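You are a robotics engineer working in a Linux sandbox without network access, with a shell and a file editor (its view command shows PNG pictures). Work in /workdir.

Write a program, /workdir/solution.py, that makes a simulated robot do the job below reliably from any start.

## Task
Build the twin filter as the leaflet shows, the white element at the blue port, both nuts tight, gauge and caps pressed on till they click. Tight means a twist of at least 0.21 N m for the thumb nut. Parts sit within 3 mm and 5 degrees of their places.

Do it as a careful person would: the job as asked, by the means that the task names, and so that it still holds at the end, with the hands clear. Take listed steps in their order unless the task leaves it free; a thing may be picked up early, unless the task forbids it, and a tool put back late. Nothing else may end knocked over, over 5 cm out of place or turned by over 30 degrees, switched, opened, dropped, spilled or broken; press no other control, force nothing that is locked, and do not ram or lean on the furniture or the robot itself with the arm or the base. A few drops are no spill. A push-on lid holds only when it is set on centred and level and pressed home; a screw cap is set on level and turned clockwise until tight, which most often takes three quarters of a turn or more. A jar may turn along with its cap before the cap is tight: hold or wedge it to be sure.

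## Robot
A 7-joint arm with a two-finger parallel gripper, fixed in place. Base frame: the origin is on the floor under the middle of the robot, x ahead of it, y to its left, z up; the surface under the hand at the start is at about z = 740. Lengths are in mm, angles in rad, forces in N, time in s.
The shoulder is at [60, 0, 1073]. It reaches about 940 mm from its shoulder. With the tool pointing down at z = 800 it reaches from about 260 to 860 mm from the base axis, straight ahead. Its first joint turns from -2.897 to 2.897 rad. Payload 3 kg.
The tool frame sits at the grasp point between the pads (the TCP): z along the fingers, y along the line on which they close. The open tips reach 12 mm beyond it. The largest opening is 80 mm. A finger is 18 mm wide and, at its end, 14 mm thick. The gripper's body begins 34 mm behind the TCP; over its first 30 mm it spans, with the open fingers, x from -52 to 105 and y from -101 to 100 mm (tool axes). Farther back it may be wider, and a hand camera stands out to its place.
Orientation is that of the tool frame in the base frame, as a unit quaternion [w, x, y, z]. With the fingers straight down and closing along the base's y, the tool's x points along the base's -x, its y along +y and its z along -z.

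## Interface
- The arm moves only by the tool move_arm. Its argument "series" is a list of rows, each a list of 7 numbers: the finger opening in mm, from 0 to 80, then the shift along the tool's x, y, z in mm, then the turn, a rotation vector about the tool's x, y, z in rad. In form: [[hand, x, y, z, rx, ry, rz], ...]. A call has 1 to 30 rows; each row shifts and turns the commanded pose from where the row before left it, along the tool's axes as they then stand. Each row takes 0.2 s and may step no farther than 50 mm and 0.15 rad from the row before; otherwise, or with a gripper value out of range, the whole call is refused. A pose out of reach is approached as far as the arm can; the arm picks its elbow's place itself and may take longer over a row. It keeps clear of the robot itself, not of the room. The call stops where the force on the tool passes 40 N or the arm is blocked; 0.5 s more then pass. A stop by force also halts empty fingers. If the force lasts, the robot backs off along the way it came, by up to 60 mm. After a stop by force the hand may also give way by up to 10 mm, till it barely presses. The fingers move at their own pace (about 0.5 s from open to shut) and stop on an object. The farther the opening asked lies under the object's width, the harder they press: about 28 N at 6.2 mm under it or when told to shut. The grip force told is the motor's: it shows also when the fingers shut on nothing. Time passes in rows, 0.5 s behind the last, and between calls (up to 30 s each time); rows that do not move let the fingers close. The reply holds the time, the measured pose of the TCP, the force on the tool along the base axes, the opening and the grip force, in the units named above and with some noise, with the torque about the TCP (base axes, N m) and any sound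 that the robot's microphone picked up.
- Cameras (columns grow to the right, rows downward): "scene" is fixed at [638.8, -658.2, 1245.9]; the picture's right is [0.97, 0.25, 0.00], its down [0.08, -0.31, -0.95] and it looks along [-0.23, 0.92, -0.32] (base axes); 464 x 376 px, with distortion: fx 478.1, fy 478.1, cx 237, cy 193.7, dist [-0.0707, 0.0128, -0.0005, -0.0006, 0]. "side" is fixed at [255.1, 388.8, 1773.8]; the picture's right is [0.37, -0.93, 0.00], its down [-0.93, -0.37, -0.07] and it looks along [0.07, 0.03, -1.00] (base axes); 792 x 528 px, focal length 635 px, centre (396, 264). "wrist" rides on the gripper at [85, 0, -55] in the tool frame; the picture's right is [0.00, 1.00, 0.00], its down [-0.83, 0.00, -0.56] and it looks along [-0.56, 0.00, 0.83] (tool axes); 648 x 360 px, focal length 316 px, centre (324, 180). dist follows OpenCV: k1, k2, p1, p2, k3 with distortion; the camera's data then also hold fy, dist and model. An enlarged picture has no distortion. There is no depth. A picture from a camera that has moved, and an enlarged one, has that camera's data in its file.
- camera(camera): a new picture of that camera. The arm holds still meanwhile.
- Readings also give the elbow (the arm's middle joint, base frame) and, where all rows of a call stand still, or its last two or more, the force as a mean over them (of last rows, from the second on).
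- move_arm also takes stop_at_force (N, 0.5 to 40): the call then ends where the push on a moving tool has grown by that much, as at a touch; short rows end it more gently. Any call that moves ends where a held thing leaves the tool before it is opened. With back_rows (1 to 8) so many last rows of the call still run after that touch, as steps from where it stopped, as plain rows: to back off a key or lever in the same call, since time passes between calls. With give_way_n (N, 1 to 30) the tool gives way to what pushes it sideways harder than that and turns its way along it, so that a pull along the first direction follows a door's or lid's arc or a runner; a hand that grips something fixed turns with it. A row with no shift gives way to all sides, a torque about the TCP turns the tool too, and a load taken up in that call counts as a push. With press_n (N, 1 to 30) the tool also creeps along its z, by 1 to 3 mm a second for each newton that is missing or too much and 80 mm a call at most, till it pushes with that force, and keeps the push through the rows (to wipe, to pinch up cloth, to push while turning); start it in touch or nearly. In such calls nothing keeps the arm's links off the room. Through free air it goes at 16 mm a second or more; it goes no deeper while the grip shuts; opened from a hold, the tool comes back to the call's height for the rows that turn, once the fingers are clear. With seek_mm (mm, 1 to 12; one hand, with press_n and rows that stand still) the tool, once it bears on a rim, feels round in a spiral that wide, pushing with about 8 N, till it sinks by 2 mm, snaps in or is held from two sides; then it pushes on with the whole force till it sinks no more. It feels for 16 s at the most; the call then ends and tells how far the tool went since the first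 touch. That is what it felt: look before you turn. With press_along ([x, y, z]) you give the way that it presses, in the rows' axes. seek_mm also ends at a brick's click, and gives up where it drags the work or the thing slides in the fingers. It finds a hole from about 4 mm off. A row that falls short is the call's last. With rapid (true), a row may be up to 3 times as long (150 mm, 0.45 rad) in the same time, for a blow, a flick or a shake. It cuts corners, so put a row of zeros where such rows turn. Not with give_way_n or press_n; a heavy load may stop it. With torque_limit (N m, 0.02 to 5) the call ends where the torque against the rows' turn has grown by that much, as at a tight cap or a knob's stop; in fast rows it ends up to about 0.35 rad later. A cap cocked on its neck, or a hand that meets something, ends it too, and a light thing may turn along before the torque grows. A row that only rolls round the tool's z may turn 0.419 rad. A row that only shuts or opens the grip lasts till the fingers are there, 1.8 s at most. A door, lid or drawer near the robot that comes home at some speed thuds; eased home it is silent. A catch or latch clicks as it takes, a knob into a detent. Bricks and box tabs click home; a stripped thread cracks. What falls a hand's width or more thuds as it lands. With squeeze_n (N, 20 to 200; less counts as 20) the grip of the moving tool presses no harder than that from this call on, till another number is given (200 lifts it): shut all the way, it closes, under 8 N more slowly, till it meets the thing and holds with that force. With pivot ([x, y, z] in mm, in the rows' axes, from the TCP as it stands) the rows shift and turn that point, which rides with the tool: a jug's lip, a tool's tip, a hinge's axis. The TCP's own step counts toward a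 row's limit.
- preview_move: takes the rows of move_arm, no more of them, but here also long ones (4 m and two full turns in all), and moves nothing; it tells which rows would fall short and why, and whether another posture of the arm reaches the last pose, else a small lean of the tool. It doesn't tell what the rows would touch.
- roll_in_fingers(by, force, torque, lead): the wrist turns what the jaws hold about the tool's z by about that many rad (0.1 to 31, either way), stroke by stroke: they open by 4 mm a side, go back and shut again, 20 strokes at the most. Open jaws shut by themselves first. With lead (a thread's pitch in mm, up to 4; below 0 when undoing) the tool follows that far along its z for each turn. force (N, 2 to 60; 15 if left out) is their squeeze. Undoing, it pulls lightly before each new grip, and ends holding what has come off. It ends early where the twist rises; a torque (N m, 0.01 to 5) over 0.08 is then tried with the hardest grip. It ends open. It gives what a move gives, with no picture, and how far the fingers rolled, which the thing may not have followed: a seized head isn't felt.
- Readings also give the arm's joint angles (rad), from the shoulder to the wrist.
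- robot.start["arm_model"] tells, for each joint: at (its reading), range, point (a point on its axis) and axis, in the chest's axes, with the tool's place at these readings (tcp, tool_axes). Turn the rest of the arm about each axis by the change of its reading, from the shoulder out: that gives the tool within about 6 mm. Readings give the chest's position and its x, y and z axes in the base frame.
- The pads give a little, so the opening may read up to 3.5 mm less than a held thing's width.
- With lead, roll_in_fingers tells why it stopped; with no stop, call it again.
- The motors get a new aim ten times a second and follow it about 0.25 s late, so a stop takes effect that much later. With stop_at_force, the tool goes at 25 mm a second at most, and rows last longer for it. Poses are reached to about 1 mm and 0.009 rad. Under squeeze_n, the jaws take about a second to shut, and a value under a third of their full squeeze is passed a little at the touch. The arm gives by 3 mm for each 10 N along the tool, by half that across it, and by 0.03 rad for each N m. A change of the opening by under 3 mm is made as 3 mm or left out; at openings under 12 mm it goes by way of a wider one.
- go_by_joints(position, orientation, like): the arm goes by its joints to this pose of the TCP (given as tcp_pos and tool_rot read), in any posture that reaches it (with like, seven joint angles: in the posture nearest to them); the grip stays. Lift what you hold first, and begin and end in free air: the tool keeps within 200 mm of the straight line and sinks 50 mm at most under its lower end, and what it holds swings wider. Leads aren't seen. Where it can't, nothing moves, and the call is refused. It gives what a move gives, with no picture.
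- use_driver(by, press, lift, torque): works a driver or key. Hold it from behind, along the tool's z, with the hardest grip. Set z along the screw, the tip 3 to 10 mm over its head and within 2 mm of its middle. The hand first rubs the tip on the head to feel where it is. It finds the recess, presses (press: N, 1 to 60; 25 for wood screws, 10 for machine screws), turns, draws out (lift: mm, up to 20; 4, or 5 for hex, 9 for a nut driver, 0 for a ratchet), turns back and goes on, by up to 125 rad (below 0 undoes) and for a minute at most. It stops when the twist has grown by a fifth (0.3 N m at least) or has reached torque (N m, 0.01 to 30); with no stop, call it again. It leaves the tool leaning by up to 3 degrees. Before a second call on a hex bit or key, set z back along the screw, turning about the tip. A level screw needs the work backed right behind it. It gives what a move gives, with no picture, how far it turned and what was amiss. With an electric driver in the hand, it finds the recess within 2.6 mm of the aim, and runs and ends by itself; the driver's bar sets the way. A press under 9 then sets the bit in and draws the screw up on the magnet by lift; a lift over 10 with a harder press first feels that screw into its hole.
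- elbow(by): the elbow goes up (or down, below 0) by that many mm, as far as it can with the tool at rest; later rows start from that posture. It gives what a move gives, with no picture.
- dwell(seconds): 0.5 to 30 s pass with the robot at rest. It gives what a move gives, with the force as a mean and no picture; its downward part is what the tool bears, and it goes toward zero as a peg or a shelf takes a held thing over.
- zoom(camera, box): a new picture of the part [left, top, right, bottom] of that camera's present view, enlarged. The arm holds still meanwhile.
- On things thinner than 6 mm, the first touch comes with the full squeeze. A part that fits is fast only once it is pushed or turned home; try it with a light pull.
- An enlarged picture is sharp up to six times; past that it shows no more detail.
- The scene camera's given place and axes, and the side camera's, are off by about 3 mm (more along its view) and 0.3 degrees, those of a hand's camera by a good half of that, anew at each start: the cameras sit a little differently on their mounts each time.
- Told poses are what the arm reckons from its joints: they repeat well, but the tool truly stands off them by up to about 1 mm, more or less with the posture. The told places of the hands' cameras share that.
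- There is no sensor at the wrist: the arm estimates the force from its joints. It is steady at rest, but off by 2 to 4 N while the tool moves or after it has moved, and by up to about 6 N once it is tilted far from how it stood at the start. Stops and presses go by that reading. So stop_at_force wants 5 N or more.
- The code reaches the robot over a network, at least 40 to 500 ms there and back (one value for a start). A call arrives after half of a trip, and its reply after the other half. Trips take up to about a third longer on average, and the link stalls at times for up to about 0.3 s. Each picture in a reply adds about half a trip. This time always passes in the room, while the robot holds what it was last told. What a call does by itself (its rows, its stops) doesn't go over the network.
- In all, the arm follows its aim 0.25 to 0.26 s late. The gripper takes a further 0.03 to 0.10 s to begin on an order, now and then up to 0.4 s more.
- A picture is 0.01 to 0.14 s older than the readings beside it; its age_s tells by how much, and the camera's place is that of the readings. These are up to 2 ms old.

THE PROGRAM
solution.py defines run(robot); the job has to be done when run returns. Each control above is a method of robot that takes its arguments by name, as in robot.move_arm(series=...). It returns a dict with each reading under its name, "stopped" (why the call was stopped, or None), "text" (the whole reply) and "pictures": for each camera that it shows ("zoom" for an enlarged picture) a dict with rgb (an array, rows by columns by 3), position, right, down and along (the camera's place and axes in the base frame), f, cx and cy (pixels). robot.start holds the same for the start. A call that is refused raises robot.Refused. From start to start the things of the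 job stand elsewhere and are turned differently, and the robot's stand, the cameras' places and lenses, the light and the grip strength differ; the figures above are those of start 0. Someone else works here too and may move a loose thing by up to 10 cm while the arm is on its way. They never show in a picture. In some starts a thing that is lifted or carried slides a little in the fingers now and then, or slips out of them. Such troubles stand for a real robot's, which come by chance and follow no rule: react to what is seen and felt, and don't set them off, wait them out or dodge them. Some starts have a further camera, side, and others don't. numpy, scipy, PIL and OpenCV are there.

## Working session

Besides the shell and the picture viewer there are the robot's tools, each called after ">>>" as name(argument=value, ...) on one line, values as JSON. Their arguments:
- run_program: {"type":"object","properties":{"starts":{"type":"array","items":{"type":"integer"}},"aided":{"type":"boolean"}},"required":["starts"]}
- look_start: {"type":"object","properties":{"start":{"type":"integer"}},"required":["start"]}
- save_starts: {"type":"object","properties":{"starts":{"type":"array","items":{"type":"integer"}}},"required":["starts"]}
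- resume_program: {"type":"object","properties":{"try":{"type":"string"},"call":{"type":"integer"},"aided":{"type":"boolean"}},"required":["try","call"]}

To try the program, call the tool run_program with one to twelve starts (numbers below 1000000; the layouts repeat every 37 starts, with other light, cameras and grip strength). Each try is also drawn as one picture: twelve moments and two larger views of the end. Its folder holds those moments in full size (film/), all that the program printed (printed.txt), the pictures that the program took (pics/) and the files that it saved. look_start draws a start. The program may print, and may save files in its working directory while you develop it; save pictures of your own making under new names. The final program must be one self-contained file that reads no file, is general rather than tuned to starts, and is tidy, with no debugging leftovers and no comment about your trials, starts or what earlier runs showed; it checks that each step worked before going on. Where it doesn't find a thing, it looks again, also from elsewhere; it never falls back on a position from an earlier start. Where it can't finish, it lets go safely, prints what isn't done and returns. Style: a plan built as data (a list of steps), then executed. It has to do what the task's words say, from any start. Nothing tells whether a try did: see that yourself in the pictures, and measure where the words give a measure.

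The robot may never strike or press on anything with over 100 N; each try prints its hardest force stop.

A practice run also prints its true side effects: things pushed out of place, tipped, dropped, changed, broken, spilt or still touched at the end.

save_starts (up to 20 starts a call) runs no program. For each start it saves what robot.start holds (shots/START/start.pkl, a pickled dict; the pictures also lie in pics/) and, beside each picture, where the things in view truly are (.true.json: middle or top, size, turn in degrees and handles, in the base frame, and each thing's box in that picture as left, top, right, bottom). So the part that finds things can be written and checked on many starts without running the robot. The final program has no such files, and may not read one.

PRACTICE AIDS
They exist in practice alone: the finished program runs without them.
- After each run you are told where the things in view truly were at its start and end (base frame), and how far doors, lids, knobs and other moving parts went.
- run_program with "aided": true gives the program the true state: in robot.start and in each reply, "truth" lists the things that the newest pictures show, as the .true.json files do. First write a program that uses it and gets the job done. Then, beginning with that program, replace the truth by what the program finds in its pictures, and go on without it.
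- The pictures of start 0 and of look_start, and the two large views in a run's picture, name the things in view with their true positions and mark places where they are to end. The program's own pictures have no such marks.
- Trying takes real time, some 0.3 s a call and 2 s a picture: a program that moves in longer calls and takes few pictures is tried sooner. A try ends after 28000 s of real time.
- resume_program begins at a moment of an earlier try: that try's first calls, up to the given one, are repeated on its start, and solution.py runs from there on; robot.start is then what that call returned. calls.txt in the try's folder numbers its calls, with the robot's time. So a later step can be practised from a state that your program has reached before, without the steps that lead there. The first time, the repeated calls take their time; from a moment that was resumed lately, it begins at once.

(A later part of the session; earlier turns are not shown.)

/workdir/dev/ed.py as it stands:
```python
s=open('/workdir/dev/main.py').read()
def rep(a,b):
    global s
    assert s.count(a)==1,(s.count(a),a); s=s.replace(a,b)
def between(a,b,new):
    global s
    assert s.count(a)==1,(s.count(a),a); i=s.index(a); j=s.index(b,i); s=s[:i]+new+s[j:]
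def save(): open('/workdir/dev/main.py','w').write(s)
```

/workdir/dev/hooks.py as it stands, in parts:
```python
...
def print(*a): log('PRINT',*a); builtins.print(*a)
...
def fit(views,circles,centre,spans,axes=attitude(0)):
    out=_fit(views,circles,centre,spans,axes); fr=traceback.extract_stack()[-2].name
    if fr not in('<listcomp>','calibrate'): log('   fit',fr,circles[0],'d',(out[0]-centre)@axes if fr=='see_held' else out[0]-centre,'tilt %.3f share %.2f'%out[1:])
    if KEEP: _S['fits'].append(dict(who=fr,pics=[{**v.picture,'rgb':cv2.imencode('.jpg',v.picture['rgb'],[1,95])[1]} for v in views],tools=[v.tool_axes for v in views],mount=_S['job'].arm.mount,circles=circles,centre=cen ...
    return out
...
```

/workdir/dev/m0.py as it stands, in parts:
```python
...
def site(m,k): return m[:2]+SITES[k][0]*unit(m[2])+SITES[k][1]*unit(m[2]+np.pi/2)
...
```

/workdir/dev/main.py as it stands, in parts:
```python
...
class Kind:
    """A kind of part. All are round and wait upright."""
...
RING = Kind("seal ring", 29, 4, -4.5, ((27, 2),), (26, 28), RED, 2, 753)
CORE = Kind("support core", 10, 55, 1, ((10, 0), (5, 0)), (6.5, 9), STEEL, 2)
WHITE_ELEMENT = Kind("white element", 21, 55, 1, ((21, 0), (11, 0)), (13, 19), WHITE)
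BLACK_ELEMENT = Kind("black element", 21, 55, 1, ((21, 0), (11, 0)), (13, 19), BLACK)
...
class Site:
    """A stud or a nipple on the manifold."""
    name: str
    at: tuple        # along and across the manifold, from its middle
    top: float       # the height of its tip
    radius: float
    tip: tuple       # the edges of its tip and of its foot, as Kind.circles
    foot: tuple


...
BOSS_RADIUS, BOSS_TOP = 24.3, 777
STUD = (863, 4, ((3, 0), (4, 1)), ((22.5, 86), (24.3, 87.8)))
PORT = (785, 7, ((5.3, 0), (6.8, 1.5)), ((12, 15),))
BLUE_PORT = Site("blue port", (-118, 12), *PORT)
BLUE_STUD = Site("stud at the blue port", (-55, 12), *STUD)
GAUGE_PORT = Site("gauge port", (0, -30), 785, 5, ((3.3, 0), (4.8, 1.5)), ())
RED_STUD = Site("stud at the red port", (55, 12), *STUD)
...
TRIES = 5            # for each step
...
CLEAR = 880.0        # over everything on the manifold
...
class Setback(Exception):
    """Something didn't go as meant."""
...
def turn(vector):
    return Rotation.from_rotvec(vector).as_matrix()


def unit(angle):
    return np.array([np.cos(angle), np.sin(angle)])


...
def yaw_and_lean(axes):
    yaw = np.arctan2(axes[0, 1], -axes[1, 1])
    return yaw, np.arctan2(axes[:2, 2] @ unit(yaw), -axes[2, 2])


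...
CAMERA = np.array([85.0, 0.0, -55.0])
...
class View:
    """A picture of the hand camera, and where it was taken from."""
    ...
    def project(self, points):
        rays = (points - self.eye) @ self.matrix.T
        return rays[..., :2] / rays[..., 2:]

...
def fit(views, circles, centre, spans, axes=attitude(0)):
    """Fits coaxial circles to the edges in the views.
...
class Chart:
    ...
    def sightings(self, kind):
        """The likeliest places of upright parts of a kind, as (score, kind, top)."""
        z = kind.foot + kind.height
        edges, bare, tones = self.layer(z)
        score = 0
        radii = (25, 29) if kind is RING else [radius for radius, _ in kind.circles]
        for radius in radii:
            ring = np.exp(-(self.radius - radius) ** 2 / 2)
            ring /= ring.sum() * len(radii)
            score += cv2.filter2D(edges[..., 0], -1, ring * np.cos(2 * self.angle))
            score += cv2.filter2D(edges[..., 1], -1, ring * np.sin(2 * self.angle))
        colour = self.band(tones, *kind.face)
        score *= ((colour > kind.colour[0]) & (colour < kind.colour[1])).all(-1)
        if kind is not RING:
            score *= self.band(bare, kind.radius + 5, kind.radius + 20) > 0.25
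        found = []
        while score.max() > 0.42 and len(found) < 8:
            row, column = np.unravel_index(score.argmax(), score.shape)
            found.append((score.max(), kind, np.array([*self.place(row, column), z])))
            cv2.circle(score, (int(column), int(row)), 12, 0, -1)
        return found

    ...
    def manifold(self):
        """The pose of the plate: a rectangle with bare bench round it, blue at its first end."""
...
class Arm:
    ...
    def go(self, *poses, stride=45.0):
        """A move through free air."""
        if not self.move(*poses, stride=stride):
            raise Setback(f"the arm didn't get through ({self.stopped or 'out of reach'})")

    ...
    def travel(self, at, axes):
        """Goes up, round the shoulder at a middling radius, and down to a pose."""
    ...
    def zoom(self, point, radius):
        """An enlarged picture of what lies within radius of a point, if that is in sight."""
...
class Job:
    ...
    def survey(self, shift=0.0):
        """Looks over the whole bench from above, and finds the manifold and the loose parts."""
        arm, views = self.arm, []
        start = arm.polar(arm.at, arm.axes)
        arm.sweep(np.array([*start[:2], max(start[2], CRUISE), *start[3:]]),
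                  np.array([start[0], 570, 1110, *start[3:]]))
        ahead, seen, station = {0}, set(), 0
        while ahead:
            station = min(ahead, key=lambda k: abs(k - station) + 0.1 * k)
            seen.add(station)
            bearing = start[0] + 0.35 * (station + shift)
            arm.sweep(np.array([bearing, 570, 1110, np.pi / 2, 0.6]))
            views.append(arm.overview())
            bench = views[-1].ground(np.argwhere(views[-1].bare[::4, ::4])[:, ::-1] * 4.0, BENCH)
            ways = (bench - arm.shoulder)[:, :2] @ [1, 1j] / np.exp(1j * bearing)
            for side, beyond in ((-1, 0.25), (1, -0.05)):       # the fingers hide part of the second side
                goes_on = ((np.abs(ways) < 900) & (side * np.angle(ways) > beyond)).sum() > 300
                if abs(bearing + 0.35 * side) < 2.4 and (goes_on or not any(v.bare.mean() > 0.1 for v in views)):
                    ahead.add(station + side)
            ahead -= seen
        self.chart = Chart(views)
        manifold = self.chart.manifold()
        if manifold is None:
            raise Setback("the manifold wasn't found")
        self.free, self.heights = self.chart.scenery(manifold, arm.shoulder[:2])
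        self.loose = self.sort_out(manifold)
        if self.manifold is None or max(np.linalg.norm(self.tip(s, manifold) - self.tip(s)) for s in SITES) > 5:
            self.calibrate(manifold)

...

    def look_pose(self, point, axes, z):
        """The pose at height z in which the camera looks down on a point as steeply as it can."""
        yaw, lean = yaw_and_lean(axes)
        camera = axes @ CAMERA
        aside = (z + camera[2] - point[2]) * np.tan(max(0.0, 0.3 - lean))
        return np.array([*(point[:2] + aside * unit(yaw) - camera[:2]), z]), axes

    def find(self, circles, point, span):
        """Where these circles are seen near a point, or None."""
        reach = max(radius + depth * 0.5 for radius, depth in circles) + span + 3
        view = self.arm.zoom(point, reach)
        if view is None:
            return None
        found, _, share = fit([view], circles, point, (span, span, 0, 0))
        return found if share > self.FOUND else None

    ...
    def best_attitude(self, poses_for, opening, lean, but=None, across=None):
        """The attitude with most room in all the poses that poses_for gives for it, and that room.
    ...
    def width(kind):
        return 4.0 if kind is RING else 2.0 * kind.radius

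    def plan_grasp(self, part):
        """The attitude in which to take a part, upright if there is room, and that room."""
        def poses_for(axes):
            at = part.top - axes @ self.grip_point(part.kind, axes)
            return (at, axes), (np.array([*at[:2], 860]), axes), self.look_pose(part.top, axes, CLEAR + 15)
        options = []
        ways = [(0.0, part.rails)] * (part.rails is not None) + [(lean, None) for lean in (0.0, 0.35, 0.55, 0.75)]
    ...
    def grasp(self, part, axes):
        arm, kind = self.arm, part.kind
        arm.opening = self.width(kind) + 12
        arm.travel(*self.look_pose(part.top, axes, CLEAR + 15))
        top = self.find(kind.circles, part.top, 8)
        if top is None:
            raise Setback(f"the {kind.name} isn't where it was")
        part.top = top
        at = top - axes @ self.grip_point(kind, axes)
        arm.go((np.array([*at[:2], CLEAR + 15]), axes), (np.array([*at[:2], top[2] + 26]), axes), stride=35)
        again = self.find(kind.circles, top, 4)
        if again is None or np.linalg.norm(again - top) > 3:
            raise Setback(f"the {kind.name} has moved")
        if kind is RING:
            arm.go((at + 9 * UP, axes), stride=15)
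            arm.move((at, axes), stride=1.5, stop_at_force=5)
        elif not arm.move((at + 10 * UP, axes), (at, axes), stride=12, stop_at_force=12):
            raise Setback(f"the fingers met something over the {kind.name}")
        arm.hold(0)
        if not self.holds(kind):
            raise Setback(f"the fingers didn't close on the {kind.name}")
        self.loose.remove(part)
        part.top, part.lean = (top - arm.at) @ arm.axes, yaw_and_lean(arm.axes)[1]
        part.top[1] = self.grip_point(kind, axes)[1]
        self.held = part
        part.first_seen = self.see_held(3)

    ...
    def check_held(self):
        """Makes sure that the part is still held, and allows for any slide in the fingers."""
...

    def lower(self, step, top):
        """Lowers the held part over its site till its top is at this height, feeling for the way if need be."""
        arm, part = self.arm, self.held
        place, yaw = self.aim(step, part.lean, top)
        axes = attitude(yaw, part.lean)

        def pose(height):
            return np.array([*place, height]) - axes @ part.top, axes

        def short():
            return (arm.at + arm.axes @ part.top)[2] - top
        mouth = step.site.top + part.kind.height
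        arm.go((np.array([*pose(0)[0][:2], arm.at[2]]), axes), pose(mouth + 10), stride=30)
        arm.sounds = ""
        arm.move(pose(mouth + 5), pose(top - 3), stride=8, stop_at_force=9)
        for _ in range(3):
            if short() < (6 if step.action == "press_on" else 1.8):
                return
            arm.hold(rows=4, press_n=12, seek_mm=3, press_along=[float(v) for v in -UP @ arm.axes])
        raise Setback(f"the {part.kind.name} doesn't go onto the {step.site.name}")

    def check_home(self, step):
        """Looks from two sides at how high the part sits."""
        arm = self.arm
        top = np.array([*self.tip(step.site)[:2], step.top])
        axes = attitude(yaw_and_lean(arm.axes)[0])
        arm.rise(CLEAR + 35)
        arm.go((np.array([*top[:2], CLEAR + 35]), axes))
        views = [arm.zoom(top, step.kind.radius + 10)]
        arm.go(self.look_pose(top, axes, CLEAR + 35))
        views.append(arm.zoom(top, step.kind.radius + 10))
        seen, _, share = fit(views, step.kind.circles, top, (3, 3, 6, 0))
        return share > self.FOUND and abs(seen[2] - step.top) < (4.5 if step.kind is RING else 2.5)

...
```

```bash
cd /workdir; sed -n 1,200p runs/014_start14/log.txt | cut -c1-200 | tail -70; ls runs/014_start14; cat dev/sheet.py
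```

```text
  89.0    #44 move  [590.  479.8 761.9] F [-0.8, -0.9, 0.1] gap 4.2  
  89.0    fit see_held (27, 2) d [-1.   0.2 -0.1] tilt -0.007 share 0.74
  89.0   grasped [ 0.13 26.8   4.89] seen [-0.87 27.    4.79] truth d [ 0.17 -0.38] z [754.0, 758.0] tilt 1
  90.6   att twist/lean [557.82   0.56   0.6 ] room 12.0 cpu 0.6
  94.3    fit see_held (27, 2) d [-1.2  0.3 -0.2] tilt 0.000 share 0.81
  94.3   held [ 0.13 26.8   4.89] -0.00 top z 905.7 truth d [-0.39 -0.47] z [886.0, 923.0] tilt 34
  94.3    fit find (22.5, 86) d [ 0.  -0.2  0. ] tilt 0.000 share 0.67
  94.3    fit find (3, 0) d [0.  0.2 0. ] tilt 0.000 share 0.75
 102.3    #52 move {'stop_at_force': 9} [485.3 368.5 792.6] F [-0.3, -0.5, 0.1] gap 4.2  
 103.8    #53 move  [485.2 368.5 792.7] F [-0.3, -0.6, 0.1] gap 13.2  
 109.0    fit check_home (27, 2) d [ 0.  -1.1  1.9] tilt 0.000 share 0.76
 109.0   HOME seal ring truth d [ 0.04 -1.44] z [766.0, 770.0] tilt 0
 109.0 STEP #58 seal ring stud at the red port [0.511, 0.267, 0.262, 2.166, -0.108, 0.723, -0.428]
 109.0   att twist/lean [692.16   0.28   0.  ] room 30.3 cpu 0.0
 112.4    fit find (27, 2) d [-2.7 -0.5  0. ] tilt 0.000 share 1.03
 114.9    fit find (27, 2) d [-0.3  0.   0. ] tilt 0.000 share 0.85
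 118.7    #64 move {'stop_at_force': 5} [519.6 515.2 761.5] F [-0.2, -0.6, 1.4] gap 16.2  
 120.2    #65 move  [519.6 515.2 761.4] F [-0.2, -0.7, 1.2] gap 4.2  
 120.2    fit see_held (27, 2) d [-1.6  0.3  0. ] tilt 0.000 share 0.75
 120.2   grasped [ 0.35 26.8   4.41] seen [-1.25 27.1   4.41] truth d [0.68 0.45] z [753.0, 758.0] tilt 1
 121.9   att twist/lean [557.07   0.36   0.6 ] room 11.8 cpu 0.9
 126.2    fit see_held (27, 2) d [-1.4 -0.   0. ] tilt 0.000 share 0.80
 126.2   held [ 0.35 26.8   4.41] 0.00 top z 905.8 truth d [ 0.42 -0.49] z [886.0, 922.0] tilt 34
 126.2    fit find (22.5, 86) d [-0.2  0.   0. ] tilt 0.000 share 0.67
 126.2    fit find (3, 0) d [0. 0. 0.] tilt 0.000 share 0.83
 134.3    #73 move {'stop_at_force': 9} [404.8 444.3 792.3] F [1.1, 1.3, 1.1] gap 4.2  
 135.7    #74 move  [405.  443.8 792.4] F [-0.3, -0.6, 2.9] gap 13.2  
 141.1    fit check_home (27, 2) d [ 0.2 -0.9  1.6] tilt 0.000 share 0.76
 141.1   HOME seal ring truth d [ 0.13 -1.96] z [766.0, 770.0] tilt 0
 141.1 STEP #79 support core stud at the blue port [0.635, 0.288, 0.333, 2.143, -0.141, 0.737, -0.206]
 141.1   att twist/lean [492.54   0.06   0.  ] room 12.5 cpu 0.8
 141.1   att twist/lean [707.98   0.27   0.  ] room 21.8 cpu 0.4
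 146.6    fit find (10, 0) d [-2.6 -0.4  0. ] tilt 0.000 share 0.42
 149.0    fit find (10, 0) d [-0.4 -1.   0. ] tilt 0.000 share 0.45
 151.5    #84 move {'stop_at_force': 12} [698.8 299.  792.4] F [0.7, -0.4, 1.6] gap 32.4  
 152.9    #85 move  [698.8 299.  792.5] F [0.5, -0.2, 2.0] gap 18.6  
 152.9    fit see_held (10, 0) d [-3.6 -0.   2.6] tilt 0.140 share 0.32
 152.9   grasped [-0.1  0.  -2.5] seen [-3.7  -0.    0.11] truth d [ 0.13 -0.06] z [740.0, 795.0] tilt 1
 154.7   att twist/lean [541.43   0.38  -0.  ] room 12.5 cpu 0.8
 158.9    fit see_held (10, 0) d [-9.  -0.   6.2] tilt 0.080 share 0.45
 158.9   held [-5.49  0.    1.11] 0.06 top z 931.9 truth d [-2.19 -4.36] z [880.0, 936.0] tilt 0
 158.9    fit find (22.5, 86) d [0.2 0.2 0. ] tilt 0.000 share 0.39
 158.9 PRINT support core: the stud at the blue port isn't where it was
 161.2 STEP #91 support core stud at the blue port [0.517, 0.257, 0.271, 2.063, -0.087, 0.831, -0.284]
 161.2   att twist/lean [536.48   0.38   0.06] room 16.2 cpu 0.7
 163.4    fit see_held (10, 0) d [-6.6 -0.   5.4] tilt 0.160 share 0.53
 163.4   held [-8.8   0.    3.51] 0.04 top z 934.5 truth d [-3.67 -8.28] z [885.0, 941.0] tilt 3
 163.4    fit find (22.5, 86) d [0.2 0.  0. ] tilt 0.000 share 0.41
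 163.4    fit find (3, 0) d [-0.2 -0.2  0. ] tilt 0.000 share 0.39
 163.4 PRINT support core: the stud at the blue port isn't where it was
 166.2 STEP #96 support core stud at the blue port [0.531, 0.284, 0.265, 2.007, -0.119, 0.915, -0.267]
 166.2   att twist/lean [533.48   0.39   0.04] room 20.8 cpu 0.9
 168.6    fit see_held (10, 0) d [-5.8 -0.   3.8] tilt 0.120 share 0.50
 168.6   held [-11.15   0.     4.48] 0.06 top z 935.0 truth d [-4.98 -9.93] z [887.0, 943.0] tilt 2
 168.6    fit find (22.5, 86) d [0.2 0.  0. ] tilt 0.000 share 0.39
 168.6 PRINT support core: the stud at the blue port isn't where it was
 170.6 STEP #100 support core stud at the blue port [0.522, 0.274, 0.271, 2.026, -0.105, 0.89, -0.279]
 170.6   att twist/lean [531.17   0.32   0.06] room 16.2 cpu 0.6
 172.5    fit see_held (10, 0) d [-2.  -0.   1.6] tilt 0.160 share 0.53
 172.5   held [-9.64  0.    3.36] 0.04 top z 936.9 truth d [-4.92 -9.4 ] z [888.0, 944.0] tilt 3
 172.5    fit find (22.5, 86) d [0.4 0.  0. ] tilt 0.000 share 0.40
 172.5    fit find (3, 0) d [-0.2  0.   0. ] tilt 0.000 share 0.40
 172.5 PRINT support core: the stud at the blue port isn't where it was
 175.1 STEP #105 support core stud at the blue port [0.532, 0.286, 0.258, 2.0, -0.113, 0.925, -0.204]
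 175.1   att twist/lean [532.47   0.32   0.04] room 15.2 cpu 0.8
 177.1    fit see_held (10, 0) d [-8.6 -0.   5.8] tilt 0.120 share 0.45
 177.1   held [-14.86   0.     6.22] 0.06 top z 932.0 truth d [ -7.55 -13.22] z [886.0, 942.0] tilt 2
 177.1    fit find (22.5, 86) d [0.2 0.2 0. ] tilt 0.000 share 0.41
 177.1    fit find (3, 0) d [ 0.  -0.2  0. ] tilt 0.000 share 0.33
 177.1 PRINT support core: the stud at the blue port isn't where it was
calls.txt
film
film.png
fits.pkl
log.txt
pics
printed.txt
solution.py
import sys,glob
from PIL import Image, ImageDraw
def sheet(files,out,cols=2,w=None):
    ims=[Image.open(f).convert('RGB') for f in files]
    if w: ims=[im.resize((w,int(im.height*w/im.width)),Image.LANCZOS) for im in ims]
    W=max(i.width for i in ims);H=max(i.height for i in ims)
    S=Image.new('RGB',(W*cols,H*((len(ims)+cols-1)//cols)))
    for k,im in enumerate(ims):
        ImageDraw.Draw(im).text((3,3),files[k].split('/')[-1],fill=(255,255,0))
        S.paste(im,((k%cols)*W,(k//cols)*H))
    S.save(out)
if __name__=='__main__':
    sheet(sys.argv[3:],'/tmp/a.png',int(sys.argv[1]),int(sys.argv[2]) or None)
```

```bash
cd /workdir/dev; cat > fv.py <<'E'
# view fits:  fv.py run_dir cols width idx...   (no idx: list)
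import sys,pickle,cv2,numpy as np
sys.path.insert(0,'/workdir/dev')
import main as M
np.set_printoptions(precision=2,suppress=True,linewidth=200)
def load(d): return pickle.load(open(f'/workdir/runs/{d}/fits.pkl','rb'))
def views(f,cls=M.View): return [cls({**p,'rgb':cv2.imdecode(p['rgb'],1)},t,f['mount']) for p,t in zip(f['pics'],f['tools'])]
def draw(f,v,out=None,label=''):
    im=v.picture['rgb'].copy()
    if 'circles' in f:
        c,tilt,share=out or f['out']; ax=f['axes']@M.turn([0,tilt,0])
        a=np.linspace(0,2*np.pi,40,endpoint=False)
        for r,d in f['circles']:
            P=c+np.c_[r*M.unit(a).T,np.full(40,d)]@ax.T
            for u in v.project(P): cv2.circle(im,(int(round(u[0])),int(round(u[1]))),2,(255,0,255),-1)
        label+=f" {f['who']} t{f['t']:.0f} {share:.2f}"
    cv2.putText(im,label,(4,26),0,0.9,(255,255,0),2)
    return im
def mosaic(ims,cols,w,out='/tmp/a.png'):
    ims=[cv2.resize(i,(w,int(i.shape[0]*w/i.shape[1])),interpolation=cv2.INTER_AREA) for i in ims]
    H=min(max(i.shape[0] for i in ims),w); S=np.zeros((H*((len(ims)+cols-1)//cols),w*cols,3),np.uint8)
    for k,i in enumerate(ims): i=i[:H]; S[k//cols*H:k//cols*H+i.shape[0],k%cols*w:k%cols*w+w]=i
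    cv2.imwrite(out,S[...,::-1])
if __name__=='__main__':
    F=load(sys.argv[1])
    if len(sys.argv)==2:
        print(' | '.join(f"{i} {f['who'][:6]} {f.get('circles',[[0]])[0][0]} t{f.get('t',0):.0f}" for i,f in enumerate(F) if f['who'] not in('<listcomp>','calibrate')))
    else:
        ims=[]
        for i in map(int,sys.argv[4:]):
            for v in views(F[i]): ims.append(draw(F[i],v,label=str(i)))
        mosaic(ims,int(sys.argv[2]),int(sys.argv[3]))
E
python fv.py 014_start14
```

```text
36 survey 0 t0 | 37 find 27 t81 | 38 find 27 t84 | 39 see_he 27 t89 | 40 see_he 27 t94 | 41 find 22.5 t94 | 42 find 3 t94 | 43 check_ 27 t109 | 44 find 27 t112 | 45 find 27 t115 | 46 see_he 27 t120 | 47 see_he 27 t126 | 48 find 22.5 t126 | 49 find 3 t126 | 50 check_ 27 t141 | 51 find 10 t147 | 52 find 10 t149 | 53 see_he 10 t153 | 54 see_he 10 t159 | 55 find 22.5 t159 | 56 see_he 10 t163 | 57 find 22.5 t163 | 58 find 3 t163 | 59 see_he 10 t169 | 60 find 22.5 t169 | 61 see_he 10 t172 | 62 find 22.5 t172 | 63 find 3 t172 | 64 see_he 10 t177 | 65 find 22.5 t177 | 66 find 3 t177
```

```bash
cd /workdir/dev; python fv.py 014_start14 3 560 51 52 53 54 55 58 48 49 64
```

```text
(no output)
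```

View /tmp/a.png

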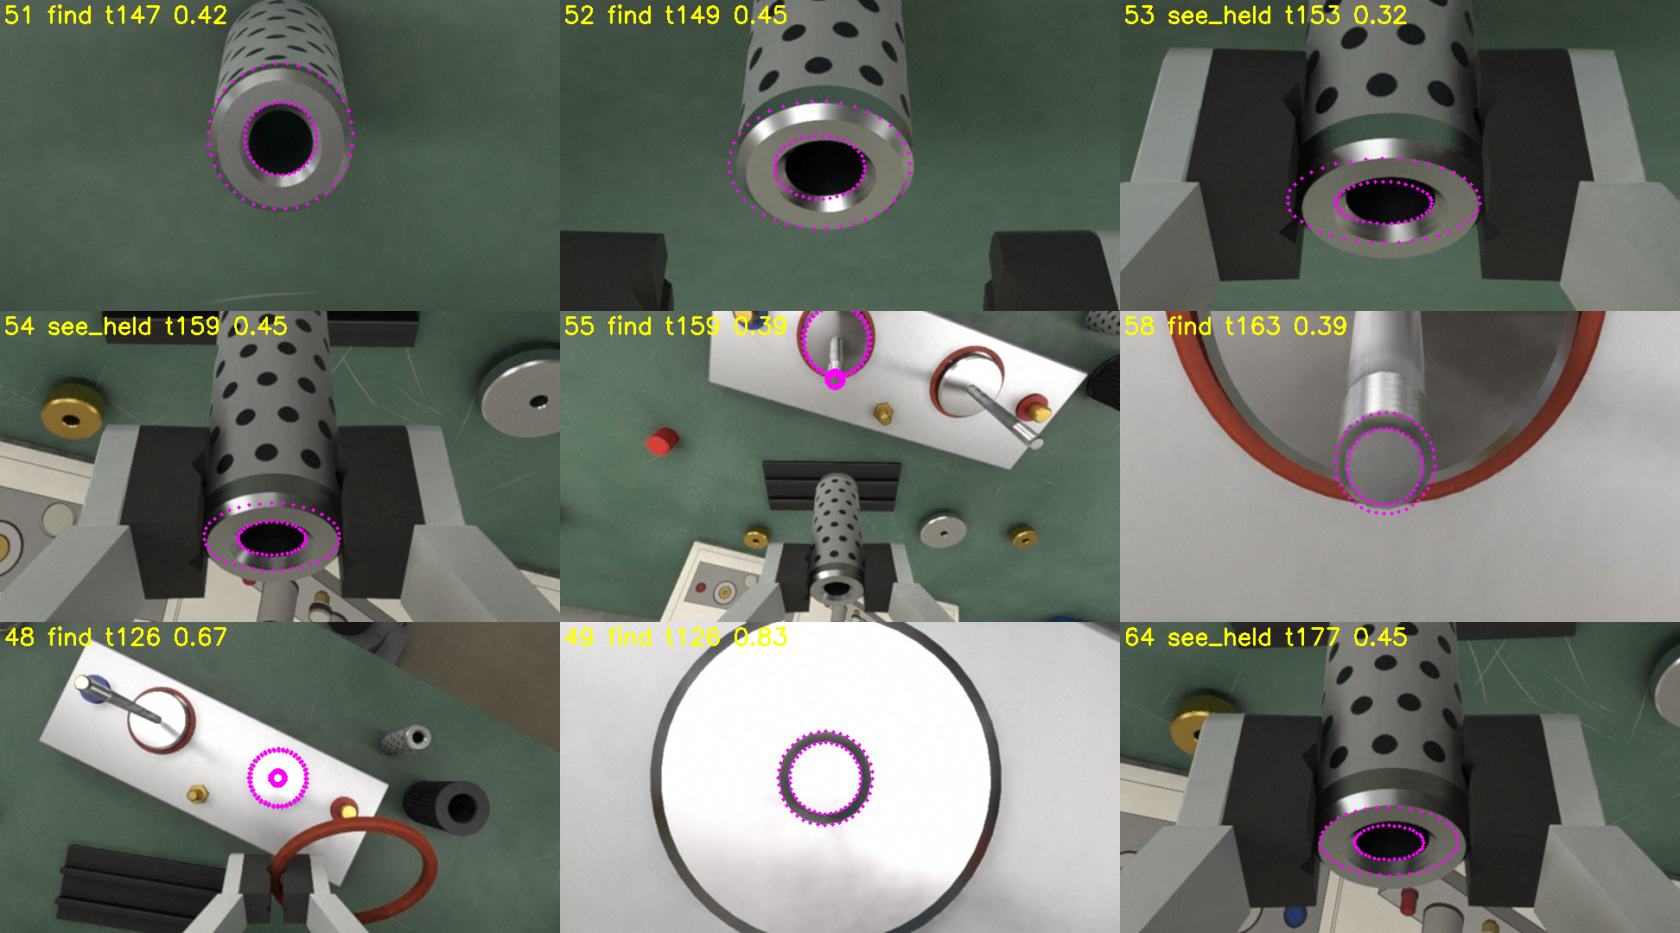

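```bash
cd /workdir/dev; cat > e8.py <<'E'
from ed import *
import ed
between('    def look_pose(self','    def find(self','''    def look_pose(self, point, radius, axes, z):
        """The pose at height z in which the camera looks down on a disc as steeply as it can."""
        yaw, lean = yaw_and_lean(axes)
        camera = axes @ CAMERA
        aside = max(0.0, (z + camera[2] - point[2]) * np.tan(0.11 - lean) + radius + 8)
        return np.array([*(point[:2] + aside * unit(yaw) - camera[:2]), z]), axes

''')
rep('''    def find(self, circles, point, span):
        """Where these circles are seen near a point, or None."""
        reach = max(radius + depth * 0.5 for radius, depth in circles) + span + 3
        view = self.arm.zoom(point, reach)
''','''    def find(self, circles, point, span):
        """Where these circles are seen near a point, or None."""
        view = self.arm.zoom(point, circles[0][0] + span + 5)
''')
rep("self.look_pose(part.top, axes, CLEAR + 15)\n        options","self.look_pose(part.top, part.kind.radius, axes, CLEAR + 15)\n        options")
rep("arm.travel(*self.look_pose(part.top, axes, CLEAR + 15))","arm.travel(*self.look_pose(part.top, kind.radius, axes, CLEAR + 15))")
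rep("arm.go(self.look_pose(top, axes, CLEAR + 35))","arm.go(self.look_pose(top, step.kind.radius, axes, CLEAR + 35))")
between("        def poses_for(axes):\n            at = np.array([*self.tip(site)[:2], top])","    def lower(self",'''        below = [(done.kind.circles, done.top) for done in self.done if done.site is site and done.kind is not RING]
        circles, height = below[-1] if below else site.foot
        mark = np.array([*self.tip(site)[:2], height])

        def poses_for(axes):
            at = np.array([*mark[:2], top]) - axes @ part.top
            return (at, axes), self.look_pose(mark, circles[0][0], axes, z)
        axes, _ = self.best_attitude(poses_for, self.width(part.kind) + 9, lean, site)
        arm.travel(*poses_for(axes)[1])
        self.check_held()
        seen = self.find(circles, mark, 6)
        if seen is None:
            raise Setback(f"the {site.name} isn't where it was")
        tip = self.find(site.tip, np.array([*seen[:2], site.top]), 2) if below else None
        tip = seen if tip is None else tip
        self.manifold[:2] += (tip - mark)[:2] / 2
        return (seen if step.kind in (WHITE_ELEMENT, BLACK_ELEMENT) else tip)[:2], yaw_and_lean(axes)[0]

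''')
rep("    tip: tuple       # the edges of its tip and of its foot, as Kind.circles\n    foot: tuple","    tip: tuple       # the edges of its tip, as Kind.circles\n    foot: tuple      # the edges to aim by, and their height")
rep("((22.5, 86), (24.3, 87.8)))","(((22.5, 0), (24.3, 1.8)), BOSS_TOP))")
rep("((12, 15),))","(((6.8, 1.5), (5.3, 0), (12, 15)), 785))")
rep("((3.3, 0), (4.8, 1.5)), ())","((3.3, 0), (4.8, 1.5)), (((4.8, 1.5), (3.3, 0)), 785))")
rep("((10, 0), (5, 0)), (6.5, 9)","((8.6, 0), (4.6, 1.4)), (6.5, 9)")
rep("radii = (25, 29) if kind is RING else [radius for radius, _ in kind.circles]","radii = (25, 29) if kind is RING else (10, 5) if kind is CORE else [radius for radius, _ in kind.circles]")
save()
E
python e8.py
cat > t_data.py <<'E'
Job.FOUND=0.2; TRIES=2
def _see(self,span):
    arm,part=self.arm,self.held
    top=arm.at+arm.axes@part.top; ax=arm.axes@turn([0,-part.lean,0])
    v=arm.zoom(top,part.kind.radius+span+2)
    fit([v],part.kind.circles,top,(0,0,0,0),ax)
    v=View(arm.robot.camera(camera='wrist')['pictures']['wrist'],arm.axes,arm.mount)
    fit([v],part.kind.circles,top,(0,0,0,0),ax)
    return part.top.copy(),part.lean,1
Job.see_held=_see
E
cat main.py hooks.py t_data.py > ../solution.py
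```

```text
(no output)
```

>>> run_program(starts=[5,14,0,3], aided=true)

```text
start 5: the program crashed; ended at 367 s after 253 calls; force stops 0; side effects: tf lid0 is still touched; picture: runs/015_start5/film.png
truly, at the start (base frame, mm): filter manifold middle [524.0, 137.0, 802.0], turned -91.0 degrees; seal ring middle [664.0, 131.0, 755.0], turned -107.0 degrees; support core middle [406.0, 221.0, 767.0], turned 2.0 degrees; white filter element middle [595.0, -117.0, 767.0], turned 120.0 degrees; polished tube middle [713.0, 330.0, 775.0], turned 18.0 degrees; tube lid middle [496.0, 477.0, 748.0], turned -12.0 degrees; seal ring middle [640.0, 56.0, 755.0], turned -107.0 degrees; support core middle [467.0, -79.0, 767.0], turned 36.0 degrees; black filter element middle [481.0, 341.0, 767.0], turned -32.0 degrees; polished tube middle [698.0, -325.0, 775.0], turned 119.0 degrees; tube lid middle [409.0, -203.0, 748.0], turned 41.0 degrees; thumb nut middle [630.0, 308.0, 749.0], turned -116.0 degrees; blue port cap middle [648.0, 227.0, 751.0], turned -1.0 degrees; thumb nut middle [755.0, -124.0, 749.0], turned 49.0 degrees; red port cap middle [636.0, -30.0, 751.0], turned 132.0 degrees; pressure gauge middle [512.0, -253.0, 756.0], turned 105.0 degrees
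truly, at the end (base frame, mm): filter manifold middle [524.0, 137.0, 802.0], turned -91.0 degrees; seal ring middle [538.0, 192.0, 768.0], turned -120.0 degrees; support core middle [536.0, 82.0, 805.0], turned -21.0 degrees; white filter element middle [537.0, 191.0, 805.0], turned 156.0 degrees; polished tube middle [536.0, 81.0, 805.0], turned 18.0 degrees; tube lid middle [537.0, 184.0, 948.0], turned -37.0 degrees; seal ring middle [535.0, 81.0, 768.0], turned 170.0 degrees; support core middle [537.0, 191.0, 805.0], turned 61.0 degrees; black filter element middle [536.0, 83.0, 805.0], turned -59.0 degrees; polished tube middle [537.0, 192.0, 805.0], turned 164.0 degrees; tube lid middle [409.0, -203.0, 748.0], turned 41.0 degrees; thumb nut middle [630.0, 308.0, 749.0], turned -116.0 degrees; blue port cap middle [648.0, 227.0, 751.0], turned -1.0 degrees; thumb nut middle [755.0, -124.0, 749.0], turned 49.0 degrees; red port cap middle [636.0, -30.0, 751.0], turned 132.0 degrees; pressure gauge middle [512.0, -253.0, 756.0], turned 105.0 degrees
tube: the tube has moved
lid: the lid doesn't go onto the stud at the blue port
Traceback (most recent call last):
  File "solution.py", line 896, in run
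    job.perform(step)
    ~~~~~~~~~~~^^^^^^
  File "solution.py", line 950, in g
    t0=_time.process_time(); r=f(s,*a,**k); after(s,r,_time.process_time()-t0,*a); return r
                               ~^^^^^^^^^^
  File "solution.py", line 884, in perform
    getattr(self, step.action)(step)
    ~~~~~~~~~~~~~~~~~~~~~~~~~~^^^^^^
  File "solution.py", line 856, in slide_on
    self.lower(step, step.top)
    ~~~~~~~~~~^^^^^^^^^^^^^^^^
  File "solution.py", line 825, in lower
    raise Setback(f"the {part.kind.name} doesn't go onto the {step.site.name}")
<run_path>.Setback: the lid doesn't go onto the stud at the blue port

During handling of the above exception, another exception occurred:

Traceback (most recent call last):
  File "solution.py", line 961, in run
    try: _run(_Robot(robot))
         ~~~~^^^^^^^^^^^^^^^
  File "solution.py", line 902, in run
    job.arm.rise(CRUISE)
    ~~~~~~~~~~~~^^^^^^^^
  File "solution.py", line 482, in rise
    self.go((np.array([*self.at[:2], max(z, self.at[2])]), self.axes), stride=30)
    ~~~~~~~^^^^^^^^^^^^^^^^^^^^^^^^^^^^^^^^^^^^^^^^^^^^^^^^^^^^^^^^^^^^^^^^^^^^^^
  File "solution.py", line 458, in go
    raise Setback(f"the arm didn't get through ({self.stopped or 'out of reach'})")
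<run_path>.Setback: the arm didn't get through (out of reach)

start 14: the program crashed; ended at 468 s after 257 calls; force stops 0; side effects: tf lid0 is still touched; picture: runs/015_start14/film.png
truly, at the start (base frame, mm): filter manifold middle [425.0, 414.0, 802.0], turned 137.0 degrees; seal ring middle [496.0, 525.0, 755.0], turned -26.0 degrees; support core middle [265.0, 446.0, 767.0], turned 26.0 degrees; white filter element middle [577.0, 213.0, 767.0], turned -100.0 degrees; polished tube middle [120.0, 696.0, 775.0], turned -95.0 degrees; tube lid middle [435.0, 625.0, 748.0], turned -169.0 degrees; seal ring middle [566.0, 491.0, 755.0], turned -26.0 degrees; support core middle [700.0, 299.0, 767.0], turned -126.0 degrees; black filter element middle [250.0, 507.0, 767.0], turned -37.0 degrees; polished tube middle [817.0, 242.0, 775.0], turned -41.0 degrees; tube lid middle [662.0, 118.0, 748.0], turned -118.0 degrees; thumb nut middle [345.0, 681.0, 749.0], turned -91.0 degrees; blue port cap middle [564.0, 621.0, 751.0], turned 119.0 degrees; thumb nut middle [651.0, 534.0, 749.0], turned 70.0 degrees; red port cap middle [652.0, 379.0, 751.0], turned 173.0 degrees; pressure gauge middle [860.0, 386.0, 756.0], turned 52.0 degrees
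truly, at the end (base frame, mm): filter manifold middle [423.0, 412.0, 802.0], turned 138.0 degrees; seal ring middle [375.0, 440.0, 768.0], turned -33.0 degrees; support core middle [375.0, 440.0, 805.0], turned 11.0 degrees; white filter element middle [456.0, 367.0, 805.0], turned -67.0 degrees; polished tube middle [455.0, 366.0, 805.0], turned -130.0 degrees; tube lid middle [348.0, 472.0, 937.0], turned -178.0 degrees; seal ring middle [456.0, 365.0, 768.0], turned -14.0 degrees; support core middle [456.0, 366.0, 805.0], turned -91.0 degrees; black filter element middle [375.0, 439.0, 805.0], turned -55.0 degrees; polished tube middle [233.0, 423.0, 776.0], turned -59.0 degrees; tube lid middle [455.0, 367.0, 841.0], turned -86.0 degrees; thumb nut middle [345.0, 681.0, 749.0], turned -91.0 degrees; blue port cap middle [564.0, 621.0, 751.0], turned 119.0 degrees; thumb nut middle [651.0, 534.0, 749.0], turned 70.0 degrees; red port cap middle [652.0, 379.0, 751.0], turned 173.0 degrees; pressure gauge middle [860.0, 386.0, 756.0], turned 52.0 degrees
lid: the lid doesn't go onto the stud at the red port
lid: the arm didn't get through (out of reach)
Traceback (most recent call last):
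  File "solution.py", line 896, in run
    job.perform(step)
    ~~~~~~~~~~~^^^^^^
  File "solution.py", line 950, in g
    t0=_time.process_time(); r=f(s,*a,**k); after(s,r,_time.process_time()-t0,*a); return r
                               ~^^^^^^^^^^
  File "solution.py", line 884, in perform
    getattr(self, step.action)(step)
    ~~~~~~~~~~~~~~~~~~~~~~~~~~^^^^^^
  File "solution.py", line 856, in slide_on
    self.lower(step, step.top)
    ~~~~~~~~~~^^^^^^^^^^^^^^^^
  File "solution.py", line 809, in lower
    place, yaw = self.aim(step, part.lean, top)
                 ~~~~~~~~^^^^^^^^^^^^^^^^^^^^^^
  File "solution.py", line 796, in aim
    arm.travel(*poses_for(axes)[1])
    ~~~~~~~~~~^^^^^^^^^^^^^^^^^^^^^
  File "solution.py", line 479, in travel
    self.sweep(*corners)
    ~~~~~~~~~~^^^^^^^^^^
  File "solution.py", line 469, in sweep
    self.go(*poses)
    ~~~~~~~^^^^^^^^
  File "solution.py", line 458, in go
    raise Setback(f"the arm didn't get through ({self.stopped or 'out of reach'})")
<run_path>.Setback: the arm didn't get through (out of reach)

During handling of the above exception, another exception occurred:

Traceback (most recent call last):
  File "solution.py", line 961, in run
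    try: _run(_Robot(robot))
         ~~~~^^^^^^^^^^^^^^^
  File "solution.py", line 902, in run
    job.arm.rise(CRUISE)
    ~~~~~~~~~~~~^^^^^^^^
  File "solution.py", line 482, in rise
    self.go((np.array([*self.at[:2], max(z, self.at[2])]), self.axes), stride=30)
    ~~~~~~~^^^^^^^^^^^^^^^^^^^^^^^^^^^^^^^^^^^^^^^^^^^^^^^^^^^^^^^^^^^^^^^^^^^^^^
  File "solution.py", line 458, in go
    raise Setback(f"the arm didn't get through ({self.stopped or 'out of reach'})")
<run_path>.Setback: the arm didn't get through (out of reach)

start 0: the program crashed; ended at 418 s after 263 calls; force stops 0; side effects: tf lid0 is still touched; picture: runs/015_start0/film.png
truly, at the start (base frame, mm): filter manifold middle [310.0, 423.0, 802.0], turned -45.0 degrees; seal ring middle [414.0, 590.0, 755.0], turned -52.0 degrees; support core middle [216.0, 308.0, 767.0], turned -69.0 degrees; white filter element middle [439.0, 272.0, 767.0], turned -27.0 degrees; polished tube middle [148.0, 436.0, 775.0], turned -123.0 degrees; tube lid middle [16.0, 565.0, 748.0], turned 36.0 degrees; seal ring middle [462.0, 529.0, 755.0], turned -52.0 degrees; support core middle [449.0, 166.0, 767.0], turned 115.0 degrees; black filter element middle [172.0, 610.0, 767.0], turned 28.0 degrees; polished tube middle [547.0, 301.0, 775.0], turned 160.0 degrees; tube lid middle [302.0, 222.0, 748.0], turned 88.0 degrees; thumb nut middle [298.0, 618.0, 749.0], turned -25.0 degrees; blue port cap middle [367.0, 650.0, 751.0], turned 63.0 degrees; thumb nut middle [589.0, 430.0, 749.0], turned -79.0 degrees; red port cap middle [553.0, 498.0, 751.0], turned 36.0 degrees; pressure gauge middle [636.0, 474.0, 756.0], turned -23.0 degrees
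truly, at the end (base frame, mm): filter manifold middle [309.0, 422.0, 802.0], turned -45.0 degrees; seal ring middle [356.0, 392.0, 768.0], turned -78.0 degrees; support core middle [357.0, 392.0, 805.0], turned -81.0 degrees; white filter element middle [279.0, 469.0, 805.0], turned 2.0 degrees; polished tube middle [279.0, 469.0, 805.0], turned -133.0 degrees; tube lid middle [276.0, 461.0, 948.0], turned 13.0 degrees; seal ring middle [279.0, 470.0, 768.0], turned -43.0 degrees; support core middle [279.0, 468.0, 805.0], turned 155.0 degrees; black filter element middle [356.0, 393.0, 805.0], turned 0.0 degrees; polished tube middle [357.0, 392.0, 805.0], turned -170.0 degrees; tube lid middle [302.0, 222.0, 748.0], turned 88.0 degrees; thumb nut middle [298.0, 618.0, 749.0], turned -25.0 degrees; blue port cap middle [367.0, 650.0, 751.0], turned 63.0 degrees; thumb nut middle [589.0, 430.0, 749.0], turned -79.0 degrees; red port cap middle [553.0, 498.0, 751.0], turned 36.0 degrees; pressure gauge middle [636.0, 474.0, 756.0], turned -23.0 degrees
tube: the tube has moved
lid: the lid doesn't go onto the stud at the blue port
lid: the lid doesn't go onto the stud at the blue port
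Traceback (most recent call last):
  File "solution.py", line 896, in run
    job.perform(step)
    ~~~~~~~~~~~^^^^^^
  File "solution.py", line 950, in g
    t0=_time.process_time(); r=f(s,*a,**k); after(s,r,_time.process_time()-t0,*a); return r
                               ~^^^^^^^^^^
  File "solution.py", line 884, in perform
    getattr(self, step.action)(step)
    ~~~~~~~~~~~~~~~~~~~~~~~~~~^^^^^^
  File "solution.py", line 856, in slide_on
    self.lower(step, step.top)
    ~~~~~~~~~~^^^^^^^^^^^^^^^^
  File "solution.py", line 825, in lower
    raise Setback(f"the {part.kind.name} doesn't go onto the {step.site.name}")
<run_path>.Setback: the lid doesn't go onto the stud at the blue port

During handling of the above exception, another exception occurred:

Traceback (most recent call last):
  File "solution.py", line 961, in run
    try: _run(_Robot(robot))
         ~~~~^^^^^^^^^^^^^^^
  File "solution.py", line 902, in run
    job.arm.rise(CRUISE)
    ~~~~~~~~~~~~^^^^^^^^
  File "solution.py", line 482, in rise
    self.go((np.array([*self.at[:2], max(z, self.at[2])]), self.axes), stride=30)
    ~~~~~~~^^^^^^^^^^^^^^^^^^^^^^^^^^^^^^^^^^^^^^^^^^^^^^^^^^^^^^^^^^^^^^^^^^^^^^
  File "solution.py", line 458, in go
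    raise Setback(f"the arm didn't get through ({self.stopped or 'out of reach'})")
<run_path>.Setback: the arm didn't get through (out of reach)

start 3: the program crashed; ended at 212 s after 151 calls; force stops 0; side effects: none; picture: runs/015_start3/film.png
truly, at the start (base frame, mm): filter manifold middle [274.0, 387.0, 802.0], turned -45.0 degrees; seal ring middle [303.0, 579.0, 755.0], turned -22.0 degrees; support core middle [53.0, 523.0, 767.0], turned 140.0 degrees; white filter element middle [433.0, 119.0, 767.0], turned -119.0 degrees; polished tube middle [196.0, 691.0, 775.0], turned 133.0 degrees; tube lid middle [82.0, 691.0, 748.0], turned 130.0 degrees; seal ring middle [376.0, 550.0, 755.0], turned -22.0 degrees; support core middle [383.0, 407.0, 767.0], turned -22.0 degrees; black filter element middle [91.0, 425.0, 767.0], turned -25.0 degrees; polished tube middle [265.0, 222.0, 775.0], turned 28.0 degrees; tube lid middle [486.0, 351.0, 748.0], turned 133.0 degrees; thumb nut middle [266.0, 718.0, 749.0], turned 19.0 degrees; blue port cap middle [300.0, 472.0, 751.0], turned -63.0 degrees; thumb nut middle [534.0, 259.0, 749.0], turned 115.0 degrees; red port cap middle [409.0, 442.0, 751.0], turned -159.0 degrees; pressure gauge middle [594.0, 204.0, 756.0], turned 59.0 degrees
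truly, at the end (base frame, mm): filter manifold middle [274.0, 387.0, 802.0], turned -45.0 degrees; seal ring middle [321.0, 357.0, 768.0], turned -77.0 degrees; support core middle [322.0, 357.0, 805.0], turned 104.0 degrees; white filter element middle [452.0, 162.0, 767.0], turned -120.0 degrees; polished tube middle [196.0, 691.0, 775.0], turned 133.0 degrees; tube lid middle [82.0, 691.0, 748.0], turned 130.0 degrees; seal ring middle [244.0, 434.0, 768.0], turned -14.0 degrees; support core middle [244.0, 435.0, 805.0], turned -9.0 degrees; black filter element middle [91.0, 425.0, 767.0], turned -25.0 degrees; polished tube middle [265.0, 222.0, 775.0], turned 28.0 degrees; tube lid middle [486.0, 351.0, 748.0], turned 133.0 degrees; thumb nut middle [266.0, 718.0, 749.0], turned 19.0 degrees; blue port cap middle [300.0, 472.0, 751.0], turned -63.0 degrees; thumb nut middle [534.0, 259.0, 749.0], turned 115.0 degrees; red port cap middle [409.0, 442.0, 751.0], turned -159.0 degrees; pressure gauge middle [594.0, 204.0, 756.0], turned 59.0 degrees
white element: the arm didn't get through (stopped in row 6: the held thing left the tool; the commanded pose is now the measured one)
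white element: the white element slipped out
Traceback (most recent call last):
  File "solution.py", line 896, in run
    job.perform(step)
    ~~~~~~~~~~~^^^^^^
  File "solution.py", line 950, in g
    t0=_time.process_time(); r=f(s,*a,**k); after(s,r,_time.process_time()-t0,*a); return r
                               ~^^^^^^^^^^
  File "solution.py", line 884, in perform
    getattr(self, step.action)(step)
    ~~~~~~~~~~~~~~~~~~~~~~~~~~^^^^^^
  File "solution.py", line 856, in slide_on
    self.lower(step, step.top)
    ~~~~~~~~~~^^^^^^^^^^^^^^^^
  File "solution.py", line 809, in lower
    place, yaw = self.aim(step, part.lean, top)
                 ~~~~~~~~^^^^^^^^^^^^^^^^^^^^^^
  File "solution.py", line 797, in aim
    self.check_held()
    ~~~~~~~~~~~~~~~^^
  File "solution.py", line 950, in g
    t0=_time.process_time(); r=f(s,*a,**k); after(s,r,_time.process_time()-t0,*a); return r
                               ~^^^^^^^^^^
  File "solution.py", line 736, in check_held
    raise Setback(f"the {part.kind.name} slipped out")
<run_path>.Setback: the white element slipped out

During handling of the above exception, another exception occurred:

Traceback (most recent call last):
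  File "solution.py", line 961, in run
    try: _run(_Robot(robot))
         ~~~~^^^^^^^^^^^^^^^
  File "solution.py", line 905, in run
    job.survey()
    ~~~~~~~~~~^^
  File "solution.py", line 950, in g
    t0=_time.process_time(); r=f(s,*a,**k); after(s,r,_time.process_time()-t0,*a); return r
                               ~^^^^^^^^^^
  File "solution.py", line 538, in survey
    arm.sweep(np.array([bearing, 570, 1110, np.pi / 2, 0.6]))
    ~~~~~~~~~^^^^^^^^^^^^^^^^^^^^^^^^^^^^^^^^^^^^^^^^^^^^^^^^
  File "solution.py", line 469, in sweep
    self.go(*poses)
    ~~~~~~~^^^^^^^^
  File "solution.py", line 458, in go
    raise Setback(f"the arm didn't get through ({self.stopped or 'out of reach'})")
<run_path>.Setback: the arm didn't get through (out of reach)
```

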